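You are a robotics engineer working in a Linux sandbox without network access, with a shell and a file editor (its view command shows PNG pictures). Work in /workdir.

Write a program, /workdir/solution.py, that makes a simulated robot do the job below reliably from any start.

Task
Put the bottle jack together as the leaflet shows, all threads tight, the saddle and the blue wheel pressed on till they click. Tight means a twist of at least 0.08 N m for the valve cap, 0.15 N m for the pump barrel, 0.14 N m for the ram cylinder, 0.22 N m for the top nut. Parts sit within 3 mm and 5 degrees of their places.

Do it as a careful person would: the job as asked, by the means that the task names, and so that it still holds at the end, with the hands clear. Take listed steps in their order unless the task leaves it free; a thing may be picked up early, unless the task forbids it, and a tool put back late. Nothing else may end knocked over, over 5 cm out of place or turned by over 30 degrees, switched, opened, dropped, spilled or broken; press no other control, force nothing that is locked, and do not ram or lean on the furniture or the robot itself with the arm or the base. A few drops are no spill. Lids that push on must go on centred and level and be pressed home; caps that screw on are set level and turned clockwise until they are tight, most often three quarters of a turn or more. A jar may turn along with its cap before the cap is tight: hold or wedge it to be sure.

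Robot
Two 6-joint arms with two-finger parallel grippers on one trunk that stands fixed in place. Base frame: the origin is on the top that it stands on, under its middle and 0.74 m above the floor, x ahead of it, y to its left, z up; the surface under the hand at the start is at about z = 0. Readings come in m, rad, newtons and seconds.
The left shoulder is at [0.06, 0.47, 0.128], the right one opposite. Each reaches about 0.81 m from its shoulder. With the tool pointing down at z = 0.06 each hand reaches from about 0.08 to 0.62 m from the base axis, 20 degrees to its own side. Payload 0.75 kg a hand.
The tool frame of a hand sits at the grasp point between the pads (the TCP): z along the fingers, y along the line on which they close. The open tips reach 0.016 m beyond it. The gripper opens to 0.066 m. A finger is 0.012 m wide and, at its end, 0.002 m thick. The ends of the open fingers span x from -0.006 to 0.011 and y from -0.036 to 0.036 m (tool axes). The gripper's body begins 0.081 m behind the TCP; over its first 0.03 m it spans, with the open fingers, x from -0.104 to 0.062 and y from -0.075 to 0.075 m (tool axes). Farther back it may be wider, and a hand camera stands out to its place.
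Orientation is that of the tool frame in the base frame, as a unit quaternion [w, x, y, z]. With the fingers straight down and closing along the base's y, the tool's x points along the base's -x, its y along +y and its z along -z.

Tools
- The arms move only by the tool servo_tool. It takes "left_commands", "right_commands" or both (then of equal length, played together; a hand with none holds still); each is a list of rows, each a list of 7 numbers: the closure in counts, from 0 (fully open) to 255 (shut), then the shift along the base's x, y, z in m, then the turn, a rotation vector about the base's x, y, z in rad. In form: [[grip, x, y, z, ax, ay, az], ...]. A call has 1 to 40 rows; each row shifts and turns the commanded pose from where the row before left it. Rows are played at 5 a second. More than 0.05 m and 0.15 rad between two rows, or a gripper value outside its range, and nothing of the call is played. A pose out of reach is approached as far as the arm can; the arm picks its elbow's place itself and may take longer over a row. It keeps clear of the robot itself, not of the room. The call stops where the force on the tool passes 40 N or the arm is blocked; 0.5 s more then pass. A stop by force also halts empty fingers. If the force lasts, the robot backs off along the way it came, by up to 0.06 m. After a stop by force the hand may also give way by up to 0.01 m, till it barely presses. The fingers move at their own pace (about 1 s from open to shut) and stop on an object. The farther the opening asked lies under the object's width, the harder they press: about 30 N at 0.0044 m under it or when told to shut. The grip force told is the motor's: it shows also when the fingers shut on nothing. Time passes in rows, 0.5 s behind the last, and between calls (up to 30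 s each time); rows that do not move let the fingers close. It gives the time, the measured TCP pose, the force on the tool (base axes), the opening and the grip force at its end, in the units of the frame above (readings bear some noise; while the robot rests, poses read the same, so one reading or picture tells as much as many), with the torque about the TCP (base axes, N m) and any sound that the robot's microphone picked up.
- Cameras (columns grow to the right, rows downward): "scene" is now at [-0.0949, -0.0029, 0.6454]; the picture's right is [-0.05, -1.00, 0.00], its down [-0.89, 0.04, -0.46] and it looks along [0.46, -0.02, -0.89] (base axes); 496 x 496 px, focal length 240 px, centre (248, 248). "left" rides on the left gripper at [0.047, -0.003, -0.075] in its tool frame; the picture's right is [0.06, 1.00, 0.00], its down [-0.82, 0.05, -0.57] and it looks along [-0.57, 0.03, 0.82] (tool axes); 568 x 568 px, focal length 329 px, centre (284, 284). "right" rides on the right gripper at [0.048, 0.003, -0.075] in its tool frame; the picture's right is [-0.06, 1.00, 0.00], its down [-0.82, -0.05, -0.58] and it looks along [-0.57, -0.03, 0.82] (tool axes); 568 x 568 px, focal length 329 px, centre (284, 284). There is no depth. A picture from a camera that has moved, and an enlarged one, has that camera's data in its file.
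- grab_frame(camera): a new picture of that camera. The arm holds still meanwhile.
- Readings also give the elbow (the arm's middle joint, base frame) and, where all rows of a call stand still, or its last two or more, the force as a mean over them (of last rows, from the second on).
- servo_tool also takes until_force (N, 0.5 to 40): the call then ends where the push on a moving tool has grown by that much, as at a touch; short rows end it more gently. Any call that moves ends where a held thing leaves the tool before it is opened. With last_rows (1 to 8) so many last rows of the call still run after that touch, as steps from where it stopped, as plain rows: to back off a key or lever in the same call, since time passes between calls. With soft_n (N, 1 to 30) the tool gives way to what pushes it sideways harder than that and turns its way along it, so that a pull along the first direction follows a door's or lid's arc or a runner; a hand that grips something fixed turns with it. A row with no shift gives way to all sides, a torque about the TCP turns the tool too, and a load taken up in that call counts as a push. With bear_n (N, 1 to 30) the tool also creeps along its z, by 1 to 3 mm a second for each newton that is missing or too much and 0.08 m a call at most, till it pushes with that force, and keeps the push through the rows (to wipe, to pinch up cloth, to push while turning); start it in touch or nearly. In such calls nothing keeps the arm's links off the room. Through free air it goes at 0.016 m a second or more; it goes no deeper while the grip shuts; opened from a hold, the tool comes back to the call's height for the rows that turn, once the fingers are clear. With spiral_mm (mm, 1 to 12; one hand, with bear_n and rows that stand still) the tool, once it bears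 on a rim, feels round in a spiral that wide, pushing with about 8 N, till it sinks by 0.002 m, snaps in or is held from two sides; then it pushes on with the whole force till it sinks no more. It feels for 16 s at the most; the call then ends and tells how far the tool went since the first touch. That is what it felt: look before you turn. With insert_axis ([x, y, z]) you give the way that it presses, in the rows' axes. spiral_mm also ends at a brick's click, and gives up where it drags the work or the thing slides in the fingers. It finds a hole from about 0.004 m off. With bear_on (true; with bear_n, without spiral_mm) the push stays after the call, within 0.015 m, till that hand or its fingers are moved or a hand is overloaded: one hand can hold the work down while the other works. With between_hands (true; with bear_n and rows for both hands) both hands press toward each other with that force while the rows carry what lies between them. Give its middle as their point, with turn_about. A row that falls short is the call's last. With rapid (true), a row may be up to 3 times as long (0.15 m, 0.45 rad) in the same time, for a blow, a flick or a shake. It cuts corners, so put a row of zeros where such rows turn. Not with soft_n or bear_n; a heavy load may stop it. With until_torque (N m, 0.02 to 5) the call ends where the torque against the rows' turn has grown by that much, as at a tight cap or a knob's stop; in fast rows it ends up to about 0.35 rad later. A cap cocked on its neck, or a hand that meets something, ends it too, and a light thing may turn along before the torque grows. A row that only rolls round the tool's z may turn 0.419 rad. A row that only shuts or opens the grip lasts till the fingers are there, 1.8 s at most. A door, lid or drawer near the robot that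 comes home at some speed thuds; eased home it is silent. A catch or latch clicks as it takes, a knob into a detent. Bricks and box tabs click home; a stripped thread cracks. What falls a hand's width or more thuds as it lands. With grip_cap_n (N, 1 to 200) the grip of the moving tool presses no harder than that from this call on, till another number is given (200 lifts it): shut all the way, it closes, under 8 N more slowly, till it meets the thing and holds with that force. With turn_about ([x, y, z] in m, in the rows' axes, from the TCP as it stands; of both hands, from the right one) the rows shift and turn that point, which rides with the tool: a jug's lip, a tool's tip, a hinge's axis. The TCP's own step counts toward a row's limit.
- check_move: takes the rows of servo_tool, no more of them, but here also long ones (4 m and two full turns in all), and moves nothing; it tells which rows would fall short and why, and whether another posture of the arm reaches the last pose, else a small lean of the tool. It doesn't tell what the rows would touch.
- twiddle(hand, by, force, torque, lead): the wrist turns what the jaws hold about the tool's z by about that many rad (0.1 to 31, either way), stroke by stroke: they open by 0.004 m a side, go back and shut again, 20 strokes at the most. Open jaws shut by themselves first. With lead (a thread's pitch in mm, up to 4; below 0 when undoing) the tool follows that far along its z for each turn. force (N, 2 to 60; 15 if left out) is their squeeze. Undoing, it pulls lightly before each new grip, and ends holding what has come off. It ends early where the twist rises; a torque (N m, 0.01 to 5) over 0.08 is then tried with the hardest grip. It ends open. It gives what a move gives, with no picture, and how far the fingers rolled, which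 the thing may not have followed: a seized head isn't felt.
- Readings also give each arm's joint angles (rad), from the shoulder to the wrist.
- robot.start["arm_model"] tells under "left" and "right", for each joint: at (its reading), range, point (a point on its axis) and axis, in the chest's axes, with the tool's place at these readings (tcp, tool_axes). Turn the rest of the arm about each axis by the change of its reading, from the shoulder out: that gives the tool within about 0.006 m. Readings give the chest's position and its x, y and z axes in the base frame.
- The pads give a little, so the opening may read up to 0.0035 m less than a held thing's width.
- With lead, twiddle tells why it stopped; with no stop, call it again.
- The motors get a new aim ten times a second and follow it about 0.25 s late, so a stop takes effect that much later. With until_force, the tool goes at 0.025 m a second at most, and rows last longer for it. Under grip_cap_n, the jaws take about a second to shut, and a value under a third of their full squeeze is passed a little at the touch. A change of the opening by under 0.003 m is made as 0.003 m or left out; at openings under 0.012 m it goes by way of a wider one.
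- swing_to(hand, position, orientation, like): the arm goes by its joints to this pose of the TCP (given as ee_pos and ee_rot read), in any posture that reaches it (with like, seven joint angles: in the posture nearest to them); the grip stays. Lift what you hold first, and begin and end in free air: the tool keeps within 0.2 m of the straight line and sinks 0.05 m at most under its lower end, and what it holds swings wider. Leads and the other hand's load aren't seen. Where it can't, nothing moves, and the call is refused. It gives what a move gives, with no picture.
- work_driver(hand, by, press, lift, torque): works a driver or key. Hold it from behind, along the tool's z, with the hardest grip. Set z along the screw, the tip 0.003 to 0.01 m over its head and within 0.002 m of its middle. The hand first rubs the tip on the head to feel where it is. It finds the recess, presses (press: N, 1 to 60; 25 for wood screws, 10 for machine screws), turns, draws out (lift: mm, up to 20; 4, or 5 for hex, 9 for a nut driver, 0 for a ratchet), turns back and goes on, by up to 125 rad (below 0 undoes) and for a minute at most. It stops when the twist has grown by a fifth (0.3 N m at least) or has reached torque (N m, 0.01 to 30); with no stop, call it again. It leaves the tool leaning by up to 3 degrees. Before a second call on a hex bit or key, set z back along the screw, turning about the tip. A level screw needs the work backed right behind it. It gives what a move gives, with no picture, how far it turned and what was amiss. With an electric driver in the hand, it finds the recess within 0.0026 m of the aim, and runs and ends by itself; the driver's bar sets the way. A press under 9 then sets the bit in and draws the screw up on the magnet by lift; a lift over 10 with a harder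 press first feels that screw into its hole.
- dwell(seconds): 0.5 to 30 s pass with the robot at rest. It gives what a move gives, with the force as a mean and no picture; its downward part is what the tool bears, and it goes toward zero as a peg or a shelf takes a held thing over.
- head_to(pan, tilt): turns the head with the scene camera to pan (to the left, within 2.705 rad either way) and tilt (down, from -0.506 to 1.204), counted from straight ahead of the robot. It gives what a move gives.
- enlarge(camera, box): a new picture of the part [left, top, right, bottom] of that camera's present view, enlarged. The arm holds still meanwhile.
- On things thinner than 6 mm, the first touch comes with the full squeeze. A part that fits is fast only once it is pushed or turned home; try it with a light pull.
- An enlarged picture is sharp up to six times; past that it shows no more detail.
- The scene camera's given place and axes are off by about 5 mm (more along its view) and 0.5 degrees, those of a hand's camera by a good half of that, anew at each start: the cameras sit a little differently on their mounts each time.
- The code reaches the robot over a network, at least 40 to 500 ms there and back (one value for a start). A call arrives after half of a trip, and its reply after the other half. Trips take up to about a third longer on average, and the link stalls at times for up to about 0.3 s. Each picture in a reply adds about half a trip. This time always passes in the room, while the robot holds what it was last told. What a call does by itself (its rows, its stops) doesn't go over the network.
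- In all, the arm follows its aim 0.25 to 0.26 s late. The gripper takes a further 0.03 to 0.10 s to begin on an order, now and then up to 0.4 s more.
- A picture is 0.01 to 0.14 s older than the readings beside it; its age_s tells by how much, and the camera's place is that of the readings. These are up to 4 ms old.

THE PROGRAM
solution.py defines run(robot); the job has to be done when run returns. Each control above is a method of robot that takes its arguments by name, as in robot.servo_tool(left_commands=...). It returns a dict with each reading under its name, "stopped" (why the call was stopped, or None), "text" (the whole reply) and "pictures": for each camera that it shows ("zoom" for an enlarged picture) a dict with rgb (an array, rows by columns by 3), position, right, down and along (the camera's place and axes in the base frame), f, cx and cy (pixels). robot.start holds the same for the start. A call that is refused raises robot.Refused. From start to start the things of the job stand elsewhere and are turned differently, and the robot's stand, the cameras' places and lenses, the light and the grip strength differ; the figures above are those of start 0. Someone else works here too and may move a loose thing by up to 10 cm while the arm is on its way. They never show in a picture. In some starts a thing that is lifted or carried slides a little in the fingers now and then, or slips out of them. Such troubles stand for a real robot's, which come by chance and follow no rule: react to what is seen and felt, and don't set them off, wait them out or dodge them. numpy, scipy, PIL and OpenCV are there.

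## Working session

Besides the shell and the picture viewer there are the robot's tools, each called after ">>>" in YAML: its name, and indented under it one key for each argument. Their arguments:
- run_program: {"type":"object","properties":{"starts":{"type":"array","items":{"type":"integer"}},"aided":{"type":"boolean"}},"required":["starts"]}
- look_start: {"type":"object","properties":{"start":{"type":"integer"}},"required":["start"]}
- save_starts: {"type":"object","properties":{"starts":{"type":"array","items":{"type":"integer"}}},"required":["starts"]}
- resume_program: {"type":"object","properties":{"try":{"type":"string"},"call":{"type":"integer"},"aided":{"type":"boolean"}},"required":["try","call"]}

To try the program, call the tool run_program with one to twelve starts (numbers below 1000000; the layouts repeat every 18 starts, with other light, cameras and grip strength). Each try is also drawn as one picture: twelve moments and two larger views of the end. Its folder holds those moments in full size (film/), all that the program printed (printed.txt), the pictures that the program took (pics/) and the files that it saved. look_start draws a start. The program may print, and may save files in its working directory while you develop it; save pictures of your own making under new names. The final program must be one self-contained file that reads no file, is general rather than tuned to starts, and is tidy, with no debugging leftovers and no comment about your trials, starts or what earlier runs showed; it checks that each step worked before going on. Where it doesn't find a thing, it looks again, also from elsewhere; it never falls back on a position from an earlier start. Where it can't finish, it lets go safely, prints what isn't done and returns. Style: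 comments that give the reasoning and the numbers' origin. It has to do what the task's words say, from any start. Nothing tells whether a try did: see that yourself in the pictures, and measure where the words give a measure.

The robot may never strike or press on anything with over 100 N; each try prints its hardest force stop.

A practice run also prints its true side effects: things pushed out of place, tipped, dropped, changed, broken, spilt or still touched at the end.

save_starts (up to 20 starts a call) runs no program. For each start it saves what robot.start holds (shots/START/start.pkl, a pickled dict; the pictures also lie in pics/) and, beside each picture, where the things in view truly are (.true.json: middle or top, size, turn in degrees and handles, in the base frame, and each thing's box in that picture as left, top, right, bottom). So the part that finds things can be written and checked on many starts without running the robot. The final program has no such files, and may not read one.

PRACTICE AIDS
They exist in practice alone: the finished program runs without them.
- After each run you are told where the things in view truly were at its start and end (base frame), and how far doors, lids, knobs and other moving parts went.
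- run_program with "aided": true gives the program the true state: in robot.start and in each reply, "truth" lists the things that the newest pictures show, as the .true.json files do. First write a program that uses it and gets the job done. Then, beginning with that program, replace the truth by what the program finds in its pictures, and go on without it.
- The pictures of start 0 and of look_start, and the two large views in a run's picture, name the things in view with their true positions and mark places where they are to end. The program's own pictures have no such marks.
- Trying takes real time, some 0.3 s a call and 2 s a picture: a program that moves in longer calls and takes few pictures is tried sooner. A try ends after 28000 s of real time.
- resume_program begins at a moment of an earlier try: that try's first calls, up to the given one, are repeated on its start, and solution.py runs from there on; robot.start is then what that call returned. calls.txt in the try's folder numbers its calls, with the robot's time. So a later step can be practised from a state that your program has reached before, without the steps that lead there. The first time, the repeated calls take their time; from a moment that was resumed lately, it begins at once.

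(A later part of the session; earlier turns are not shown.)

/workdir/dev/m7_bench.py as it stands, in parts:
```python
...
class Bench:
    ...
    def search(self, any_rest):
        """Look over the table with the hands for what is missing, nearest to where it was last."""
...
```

```bash
cd /workdir; ls runs | tail -14; grep -h -E "TRIAL|TROUBLE|NO MOVE" runs/049_*/log.txt | cut -c1-220 | head -140
```

```text
048_start91
048_start95
048_start97
048_start98
049_start100
049_start101
049_start103
049_start106
049_start91
049_start93
049_start94
049_start95
049_start97
049_start98
[79] TRIAL (30, 3, 0) w 5.3 5.0 F 22 held z 73 tilt 7 after z 19 tilt 0
[104] TRIAL (38, 2, 4) w 6.2 6.2 F 19 held z 72 tilt 8 after z 19 tilt 0
[133] TRIAL (38, 2, 0) w 5.9 5.9 F 23 held z 70 tilt 2 after z 19 tilt 0
[161] TRIAL (30, 2, 4) w 6.2 6.2 F 12 held z 72 tilt 5 after z 19 tilt 0
[188] TRIAL (30, 2, 4) w 5.3 5.3 F 8 held z 72 tilt 9 after z 19 tilt 0
[221] TRIAL (38, 2, 4) w 3.6 3.4 F 22 held z 79 tilt 25 after z 19 tilt 0
[256] TRIAL (38, 2, 0) w 4.5 4.5 F 23 held z 75 tilt 11 after z 39 tilt 12
[286] TRIAL (30, 3, 0) w 5.0 5.0 F 23 held z 74 tilt 13 after z 19 tilt 0
[295] TROUBLE (38, 2, 4) the seal is not where it was
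[324] TROUBLE (38, 2, 0) the seal slipped out of the fingers
[359] TRIAL (30, 3, 0) w 5.6 5.3 F 23 held z 71 tilt 3 after z 19 tilt 0
[391] TRIAL (30, 2, 4) w 4.8 4.8 F 0 held z 7 tilt 9 after z 7 tilt 9
[84] TRIAL (38, 2, 0) w 4.5 4.5 F 33 held z 72 tilt 6 after z 38 tilt 6
[120] TRIAL (38, 2, 4) w 5.7 5.7 F 8 held z 69 tilt 2 after z 19 tilt 0
[138] TROUBLE (30, 3, 0) the seal slipped out of the fingers
[171] TRIAL (30, 2, 4) w 5.0 5.0 F 7 held z 74 tilt 11 after z 19 tilt 0
[202] TRIAL (30, 3, 0) w 3.2 3.2 F 33 held z 78 tilt 25 after z 19 tilt 0
[228] TRIAL (30, 2, 4) w 5.7 5.7 F 10 held z 71 tilt 4 after z 19 tilt 0
[254] TRIAL (38, 2, 0) w 5.0 5.0 F 33 held z 74 tilt 12 after z 19 tilt 0
[279] TRIAL (38, 2, 4) w 5.3 5.3 F 8 held z 71 tilt 7 after z 19 tilt 0
[309] TRIAL (30, 2, 4) w 4.0 4.0 F 2 held z 80 tilt 30 after z 19 tilt 0
[334] TRIAL (30, 3, 0) w 4.3 4.3 F 33 held z 80 tilt 30 after z 19 tilt 0
[365] TRIAL (38, 2, 4) w 5.5 5.5 F 8 held z 69 tilt 2 after z 19 tilt 0
[390] TRIAL (38, 2, 0) w 4.5 4.5 F 33 held z 71 tilt 3 after z 19 tilt 0
[76] TRIAL (30, 2, 4) w 5.9 5.9 F 14 held z 73 tilt 11 after z 19 tilt 0
[104] TRIAL (30, 3, 0) w 4.3 4.3 F 34 held z 80 tilt 27 after z 19 tilt 0
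[137] TRIAL (38, 2, 4) w 5.4 5.4 F 11 held z 77 tilt 24 after z 19 tilt 0
[165] TRIAL (38, 2, 0) w 5.7 5.7 F 33 held z 74 tilt 14 after z 19 tilt 0
[192] TRIAL (30, 2, 4) w 5.9 5.9 F 13 held z 72 tilt 6 after z 19 tilt 0
[220] TRIAL (30, 3, 0) w 3.5 3.5 F 33 held z 83 tilt 33 after z 19 tilt 0
[249] TRIAL (38, 2, 0) w 5.7 5.7 F 33 held z 71 tilt 3 after z 19 tilt 0
[282] TRIAL (38, 2, 4) w 5.4 5.4 F 11 held z 71 tilt 5 after z 19 tilt 0
[310] TRIAL (30, 3, 0) w 5.7 5.7 F 33 held z 72 tilt 6 after z 19 tilt 0
[342] TRIAL (30, 2, 4) w 5.1 5.1 F 9 held z 71 tilt 3 after z 19 tilt 0
[368] TRIAL (38, 2, 4) w 5.7 5.7 F 13 held z 74 tilt 13 after z 19 tilt 0
[396] TRIAL (38, 2, 0) w 4.9 4.9 F 33 held z 73 tilt 7 after z 19 tilt 0
[78] TRIAL (30, 3, 0) w 4.2 4.2 F 28 held z 81 tilt 33 after z 19 tilt 0
[108] TRIAL (30, 2, 4) w 4.8 5.0 F 6 held z 69 tilt 3 after z 37 tilt 0
[135] TRIAL (38, 2, 4) w 5.0 5.0 F 7 held z 71 tilt 6 after z 36 tilt 5
[167] TRIAL (38, 2, 0) w 4.2 4.2 F 28 held z 84 tilt 38 after z 19 tilt 0
[189] TROUBLE (38, 2, 0) the seal slipped out of the fingers
[219] TRIAL (30, 3, 0) w 4.6 4.6 F 28 held z 72 tilt 2 after z 19 tilt 0
[228] TROUBLE (30, 2, 4) the seal is not where it was
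[266] TRIAL (38, 2, 4) w 5.7 5.7 F 7 held z 76 tilt 9 after z 19 tilt 0
[275] TROUBLE (38, 2, 0) the seal is not where it was
[312] TRIAL (30, 3, 0) w 4.8 4.8 F 28 held z 71 tilt 5 after z 19 tilt 0
[321] TROUBLE (38, 2, 4) the seal is not where it was
[355] TRIAL (30, 2, 4) w 4.6 4.6 F 3 held z 81 tilt 30 after z 19 tilt 0
[80] TRIAL (38, 2, 4) w 5.3 5.3 F 5 held z 74 tilt 13 after z 19 tilt 0
[98] TROUBLE (38, 2, 0) the seal slipped out of the fingers
[130] TRIAL (30, 2, 4) w 4.2 4.6 F 3 held z 82 tilt 31 after z 19 tilt 0
[148] TROUBLE (30, 3, 0) the seal slipped out of the fingers
[181] TRIAL (30, 3, 0) w 4.6 4.6 F 33 held z 81 tilt 24 after z 19 tilt 0
[209] TRIAL (38, 2, 4) w 6.1 6.1 F 14 held z 72 tilt 9 after z 19 tilt 0
[238] TRIAL (38, 2, 0) w 4.6 4.6 F 33 held z 75 tilt 11 after z 19 tilt 0
[264] TRIAL (30, 2, 4) w 4.6 3.4 F 33 held z 78 tilt 26 after z 19 tilt 0
[292] TRIAL (38, 2, 4) w 5.7 5.7 F 12 held z 72 tilt 4 after z 19 tilt 0
[317] TRIAL (30, 3, 0) w 5.3 5.3 F 33 held z 70 tilt 8 after z 19 tilt 0
[345] TRIAL (30, 2, 4) w 5.7 5.7 F 11 held z 71 tilt 3 after z 19 tilt 0
[372] TRIAL (38, 2, 0) w 5.7 5.7 F 33 held z 72 tilt 13 after z 19 tilt 0
[78] TRIAL (38, 2, 4) w 5.4 5.7 F 11 held z 69 tilt 4 after z 19 tilt 0
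[102] TRIAL (38, 2, 0) w 5.1 4.9 F 33 held z 72 tilt 9 after z 19 tilt 0
[131] TRIAL (30, 3, 0) w 5.4 5.4 F 34 held z 71 tilt 3 after z 19 tilt 0
[157] TRIAL (30, 2, 4) w 5.1 5.1 F 8 held z 70 tilt 4 after z 19 tilt 0
[186] TRIAL (30, 2, 4) w 6.2 6.2 F 14 held z 70 tilt 5 after z 19 tilt 0
[211] TRIAL (38, 2, 4) w 5.7 5.7 F 11 held z 72 tilt 5 after z 19 tilt 0
[238] TRIAL (30, 3, 0) w 5.7 5.7 F 33 held z 72 tilt 6 after z 19 tilt 0
[264] TRIAL (38, 2, 0) w 5.4 5.4 F 33 held z 72 tilt 2 after z 19 tilt 0
[291] TRIAL (30, 2, 4) w 6.2 6.2 F 14 held z 71 tilt 4 after z 19 tilt 0
[320] TRIAL (38, 2, 4) w 5.9 5.9 F 14 held z 71 tilt 3 after z 19 tilt 0
[351] TRIAL (38, 2, 0) w 5.7 5.9 F 33 held z 66 tilt 5 after z 19 tilt 0
[379] TRIAL (30, 3, 0) w 5.4 5.4 F 34 held z 69 tilt 2 after z 19 tilt 0
[87] TRIAL (30, 3, 0) w 4.7 4.7 F 34 held z 72 tilt 6 after z 19 tilt 0
[115] TRIAL (38, 2, 0) w 3.4 3.4 F 33 held z 84 tilt 36 after z 19 tilt 0
[144] TRIAL (30, 2, 4) w 5.6 5.6 F 11 held z 70 tilt 3 after z 19 tilt 0
[172] TRIAL (38, 2, 4) w 5.9 5.9 F 11 held z 67 tilt 2 after z 19 tilt 0
[197] TRIAL (30, 2, 4) w 5.9 5.9 F 11 held z 72 tilt 4 after z 19 tilt 0
[231] TRIAL (38, 2, 4) w 5.9 5.9 F 13 held z 68 tilt 3 after z 19 tilt 0
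[262] TRIAL (38, 2, 0) w 3.4 3.4 F 33 held z 85 tilt 36 after z 19 tilt 0
[290] TRIAL (30, 3, 0) w 5.6 5.6 F 33 held z 72 tilt 9 after z 19 tilt 0
[319] TRIAL (38, 2, 4) w 5.6 5.6 F 10 held z 77 tilt 10 after z 19 tilt 0
[347] TRIAL (30, 3, 0) w 5.6 5.6 F 33 held z 73 tilt 7 after z 19 tilt 0
[377] TRIAL (30, 2, 4) w 6.2 6.2 F 14 held z 72 tilt 3 after z 19 tilt 0
[405] TRIAL (38, 2, 0) w 5.9 5.9 F 33 held z 75 tilt 12 after z 19 tilt 0
[90] TRIAL (38, 2, 0) w 3.1 3.1 F 32 held z 84 tilt 41 after z 19 tilt 0
[123] TRIAL (38, 2, 4) w 3.7 4.1 F 4 held z 84 tilt 40 after z 19 tilt 0
[149] TRIAL (30, 3, 0) w 4.8 4.4 F 33 held z 70 tilt 5 after z 19 tilt 0
[181] TRIAL (30, 2, 4) w 4.8 4.8 F 6 held z 83 tilt 31 after z 19 tilt 0
[206] TRIAL (38, 2, 0) w 5.4 5.4 F 33 held z 73 tilt 13 after z 19 tilt 0
[237] TRIAL (38, 2, 4) w 5.4 5.4 F 10 held z 80 tilt 20 after z 19 tilt 0
[267] TRIAL (30, 3, 0) w 3.7 3.7 F 33 held z 79 tilt 28 after z 19 tilt 0
[299] TRIAL (30, 2, 4) w 5.1 5.1 F 6 held z 72 tilt 5 after z 19 tilt 0
[329] TRIAL (30, 2, 4) w 5.4 5.4 F 8 held z 69 tilt 6 after z 19 tilt 0
[362] TRIAL (38, 2, 4) w 5.1 5.1 F 7 held z 71 tilt 2 after z 19 tilt 0
[391] TRIAL (38, 2, 0) w 3.1 3.1 F 32 held z 79 tilt 37 after z 19 tilt 0
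[418] TRIAL (30, 3, 0) w 4.4 4.4 F 33 held z 69 tilt 3 after z 19 tilt 0
[104] TRIAL (30, 3, 0) w 3.1 3.1 F 32 held z 79 tilt 32 after z 19 tilt 0
[129] TRIAL (38, 2, 4) w 5.3 5.3 F 8 held z 69 tilt 8 after z 19 tilt 0
[160] TRIAL (30, 2, 4) w 5.0 5.0 F 5 held z 69 tilt 4 after z 19 tilt 0
[189] TRIAL (38, 2, 0) w 5.3 5.3 F 31 held z 68 tilt 9 after z 19 tilt 0
[218] TRIAL (30, 3, 0) w 5.8 5.0 F 31 held z 82 tilt 30 after z 19 tilt 0
[244] TRIAL (38, 2, 0) w 4.6 4.3 F 31 held z 66 tilt 2 after z 19 tilt 0
[273] TRIAL (30, 2, 4) w 6.2 6.2 F 13 held z 73 tilt 1 after z 19 tilt 0
[298] TRIAL (38, 2, 4) w 5.5 5.5 F 8 held z 68 tilt 7 after z 19 tilt 0
[326] TRIAL (30, 2, 4) w 6.2 6.2 F 13 held z 70 tilt 1 after z 19 tilt 0
[356] TRIAL (38, 2, 4) w 5.8 5.5 F 9 held z 70 tilt 5 after z 19 tilt 0
[382] TRIAL (38, 2, 0) w 5.8 5.8 F 31 held z 70 tilt 4 after z 19 tilt 0
[408] TRIAL (30, 3, 0) w 4.6 4.3 F 32 held z 75 tilt 22 after z 19 tilt 0
[82] TRIAL (38, 2, 0) w 4.8 4.7 F 33 held z 71 tilt 23 after z 19 tilt 0
[113] TRIAL (30, 3, 0) w 4.6 4.6 F 33 held z 77 tilt 25 after z 19 tilt 0
[142] TRIAL (38, 2, 4) w 6.0 6.1 F 11 held z 72 tilt 16 after z 19 tilt 0
[169] TRIAL (30, 2, 4) w 5.9 5.9 F 9 held z 72 tilt 15 after z 19 tilt 0
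[195] TRIAL (38, 2, 4) w 6.2 6.2 F 11 held z 71 tilt 15 after z 19 tilt 0
[226] TRIAL (30, 3, 0) w 5.0 4.9 F 33 held z 77 tilt 31 after z 19 tilt 0
[251] TRIAL (38, 2, 0) w 5.8 5.8 F 33 held z 71 tilt 8 after z 19 tilt 0
[283] TRIAL (30, 2, 4) w 5.3 5.3 F 6 held z 78 tilt 27 after z 19 tilt 0
[312] TRIAL (38, 2, 4) w 5.8 5.8 F 8 held z 74 tilt 21 after z 19 tilt 0
[338] TRIAL (30, 3, 0) w 4.1 4.0 F 33 held z 77 tilt 26 after z 19 tilt 0
[367] TRIAL (30, 2, 4) w 4.1 4.0 F 33 held z 72 tilt 30 after z 19 tilt 0
[394] TRIAL (38, 2, 0) w 5.5 5.4 F 33 held z 67 tilt 4 after z 19 tilt 0
```

```bash
cd /workdir/dev; cat x_ring2.py; wc -l m*.py; cat mk.sh build.sh
```

```text
def begin(job):
    global ways_to_hold
    job.survey()
    chance = np.random.default_rng(int(abs(job.base.T[0, 3]) * 1e7))
    variants = [(30, 3, 0), (30, 2, 4), (38, 2, 0), (38, 2, 4)]
    real = Arm.grip
    for k in np.concatenate([chance.permutation(4) for _ in range(3)]):
        cant, beyond, command = variants[k]
        c = cant * DEG
        def ways_to_hold(kind, T):
            return [(Hold(2.5 + beyond * np.cos(c), 0, side * (WALL + beyond * np.sin(c)), side * c), 0) for side in (1, -1)]
        try:
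            thing = [t for t in job.loose if t.kind == "seal" and t.T[2, 3] > 0.01][0]
            rooms = rooms_of(job, job.bodies(without=[thing]))
            site = sites_of(rooms, thing)[0]
            move = Move(site, site)
            if move.cost == np.inf:
                log("NO MOVE", variants[k]); job.loose.remove(thing); job.loose.append(thing); continue
            arm = move.arm
            arm.hold, arm.jolted = move.hold, False
            job.park(job.other(arm))
            arm.open_to(0.021)
            hold = inv(thing.T) @ move.take
            job.refind(arm, thing, move.take)
            tool = thing.T @ hold
            Arm.grip = lambda self, width, **o: real(self, command * MM if width == 0 else width, **o)
            job.close_on(arm, tool, "seal", [thing])
            Arm.grip = real
            w0 = arm.width
            job.loose.remove(thing)
            held = inv(arm.T) @ thing.T
            held = shifted(held, -Y * carry(held, carry(hold, PAD))[1])
            start = arm.T
            for h in (0.006, 0.013):
                arm.step_to(shifted(start, Z * h))
            arm.load = thing, held
            arm.line_to(shifted(start, Z * 0.12), speed=0.03)
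            r = arm.play([STILL] * 40)
            arm.line_to(shifted(start, Z * 0.04), speed=0.03)
            job.check_load(arm, arm.look())
            near = min([t for t in Spy.truth if "seal" in t["name"]], key=lambda t: np.linalg.norm(np.array(t["centre"])[:2] - thing.centre[:2]))
            w1, f1 = arm.width, r[arm.side + "_grasp_force"]
            tool = job.aim(arm, thing.T, tool)
            arm.line_to(shifted(tool, Z * 0.012), speed=0.012)
            arm.settle_at(shifted(tool, Z * 0.003), 1.5 * MM)
            arm.grip(opening(max(arm.width, 0.003)) if arm.width < 0.006 else arm.width + 0.0065)
            arm.load = None
            job.loose.append(thing)
            start = arm.T
            for by in (0.005, 0.014):
                arm.step_to(drawn_back(start, by))
            pic = arm.look()
            after = min([t for t in Spy.truth if "seal" in t["name"]], key=lambda t: np.linalg.norm(np.array(t["centre"])[:2] - thing.centre[:2]))
            log("TRIAL", variants[k], "w %.1f %.1f F %.0f" % (w0 * 1e3, w1 * 1e3, f1), "held z", round(near["centre"][2] * 1e3), "tilt", near["tilt"], "after z", round(after["centre"][2] * 1e3), "tilt", after["tilt"],
                pic=pic, held=held, mount=arm.mount, width=arm.width, w1=w1, hold=tuple(arm.hold))
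            job.draw_back(arm)
        except (Trouble, IndexError) as t:
            Arm.grip = real
            log("TROUBLE", variants[k], t)
            for a in job.arms.values():
                a.load = None
            job.to_fit = list(STEPS[6:])
            job.refresh()
    job.to_fit = []
    return job
   259 m1_geometry.py
   144 m2_parts.py
   135 m3_vision.py
   229 m4_find.py
   224 m5_arm.py
   134 m6_room.py
   379 m7_bench.py
   392 m8_plan.py
   770 m9_job.py
  2666 total
#!/bin/bash
# usage: mk.sh fresh|statefile [python run on job before work]  -> dev solution
cd /workdir/dev
if [ "$1" = fresh ]; then init="pass"; else init="job = restore(Job, job.robot, '/workdir/runs/$1')"; fi
cat > x_steps.py <<F


def begin(job):
    $init
    ${2:-pass}
    return job
F
./build.sh x_steps.py
#!/bin/bash
# usage: build.sh exp.py  -> dev solution with logging
cd /workdir/dev; cat m[0-9]*.py devhead.py x_common.py $1 > ../solution.py; python3 -m py_compile ../solution.py && rm -rf ../__pycache__ && echo built
```

```bash
cd /workdir; grep -h "TRIAL" runs/049_*/log.txt | python3 -c "
import sys,re,collections,numpy as np
d=collections.defaultdict(list)
for l in sys.stdin:
    m=re.search(r'TRIAL (\(.*\)) w (\S+) (\S+) F (\S+) held z (\S+) tilt (\S+) after z (\S+)',l)
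    d[m[1]].append([float(x) for x in m.groups()[1:]])
for k,v in d.items():
    v=np.array(v); print(k,len(v),'twist>=19:',(v[:,4]>=19).sum(),'cling',(v[:,5]>25).sum(), 'w of twisted',sorted(v[v[:,4]>=19,0]), 'min w of level', sorted(v[v[:,4]<19,0])[:6])
"; grep -h TROUBLE runs/049_*/log.txt | cut -d' ' -f2- | sort | uniq -c
```

```text
(30, 3, 0) 28 twist>=19: 13 cling 0 w of twisted [np.float64(3.1), np.float64(3.2), np.float64(3.5), np.float64(3.7), np.float64(4.1), np.float64(4.2), np.float64(4.3), np.float64(4.3), np.float64(4.6), np.float64(4.6), np.float64(4.6), np.float64(5.0), np.float64(5.8)] min w of level [np.float64(4.4), np.float64(4.6), np.float64(4.7), np.float64(4.8), np.float64(4.8), np.float64(5.0)]
(38, 2, 4) 28 twist>=19: 5 cling 1 w of twisted [np.float64(3.6), np.float64(3.7), np.float64(5.4), np.float64(5.4), np.float64(5.8)] min w of level [np.float64(5.0), np.float64(5.1), np.float64(5.3), np.float64(5.3), np.float64(5.3), np.float64(5.4)]
(38, 2, 0) 26 twist>=19: 6 cling 2 w of twisted [np.float64(3.1), np.float64(3.1), np.float64(3.4), np.float64(3.4), np.float64(4.2), np.float64(4.8)] min w of level [np.float64(4.5), np.float64(4.5), np.float64(4.5), np.float64(4.6), np.float64(4.6), np.float64(4.9)]
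(30, 2, 4) 29 twist>=19: 7 cling 1 w of twisted [np.float64(4.0), np.float64(4.1), np.float64(4.2), np.float64(4.6), np.float64(4.6), np.float64(4.8), np.float64(5.3)] min w of level [np.float64(4.8), np.float64(4.8), np.float64(5.0), np.float64(5.0), np.float64(5.1), np.float64(5.1)]
      1 TROUBLE (30, 2, 4) the seal is not where it was
      2 TROUBLE (30, 3, 0) the seal slipped out of the fingers
      1 TROUBLE (38, 2, 0) the seal is not where it was
      3 TROUBLE (38, 2, 0) the seal slipped out of the fingers
      2 TROUBLE (38, 2, 4) the seal is not where it was
```

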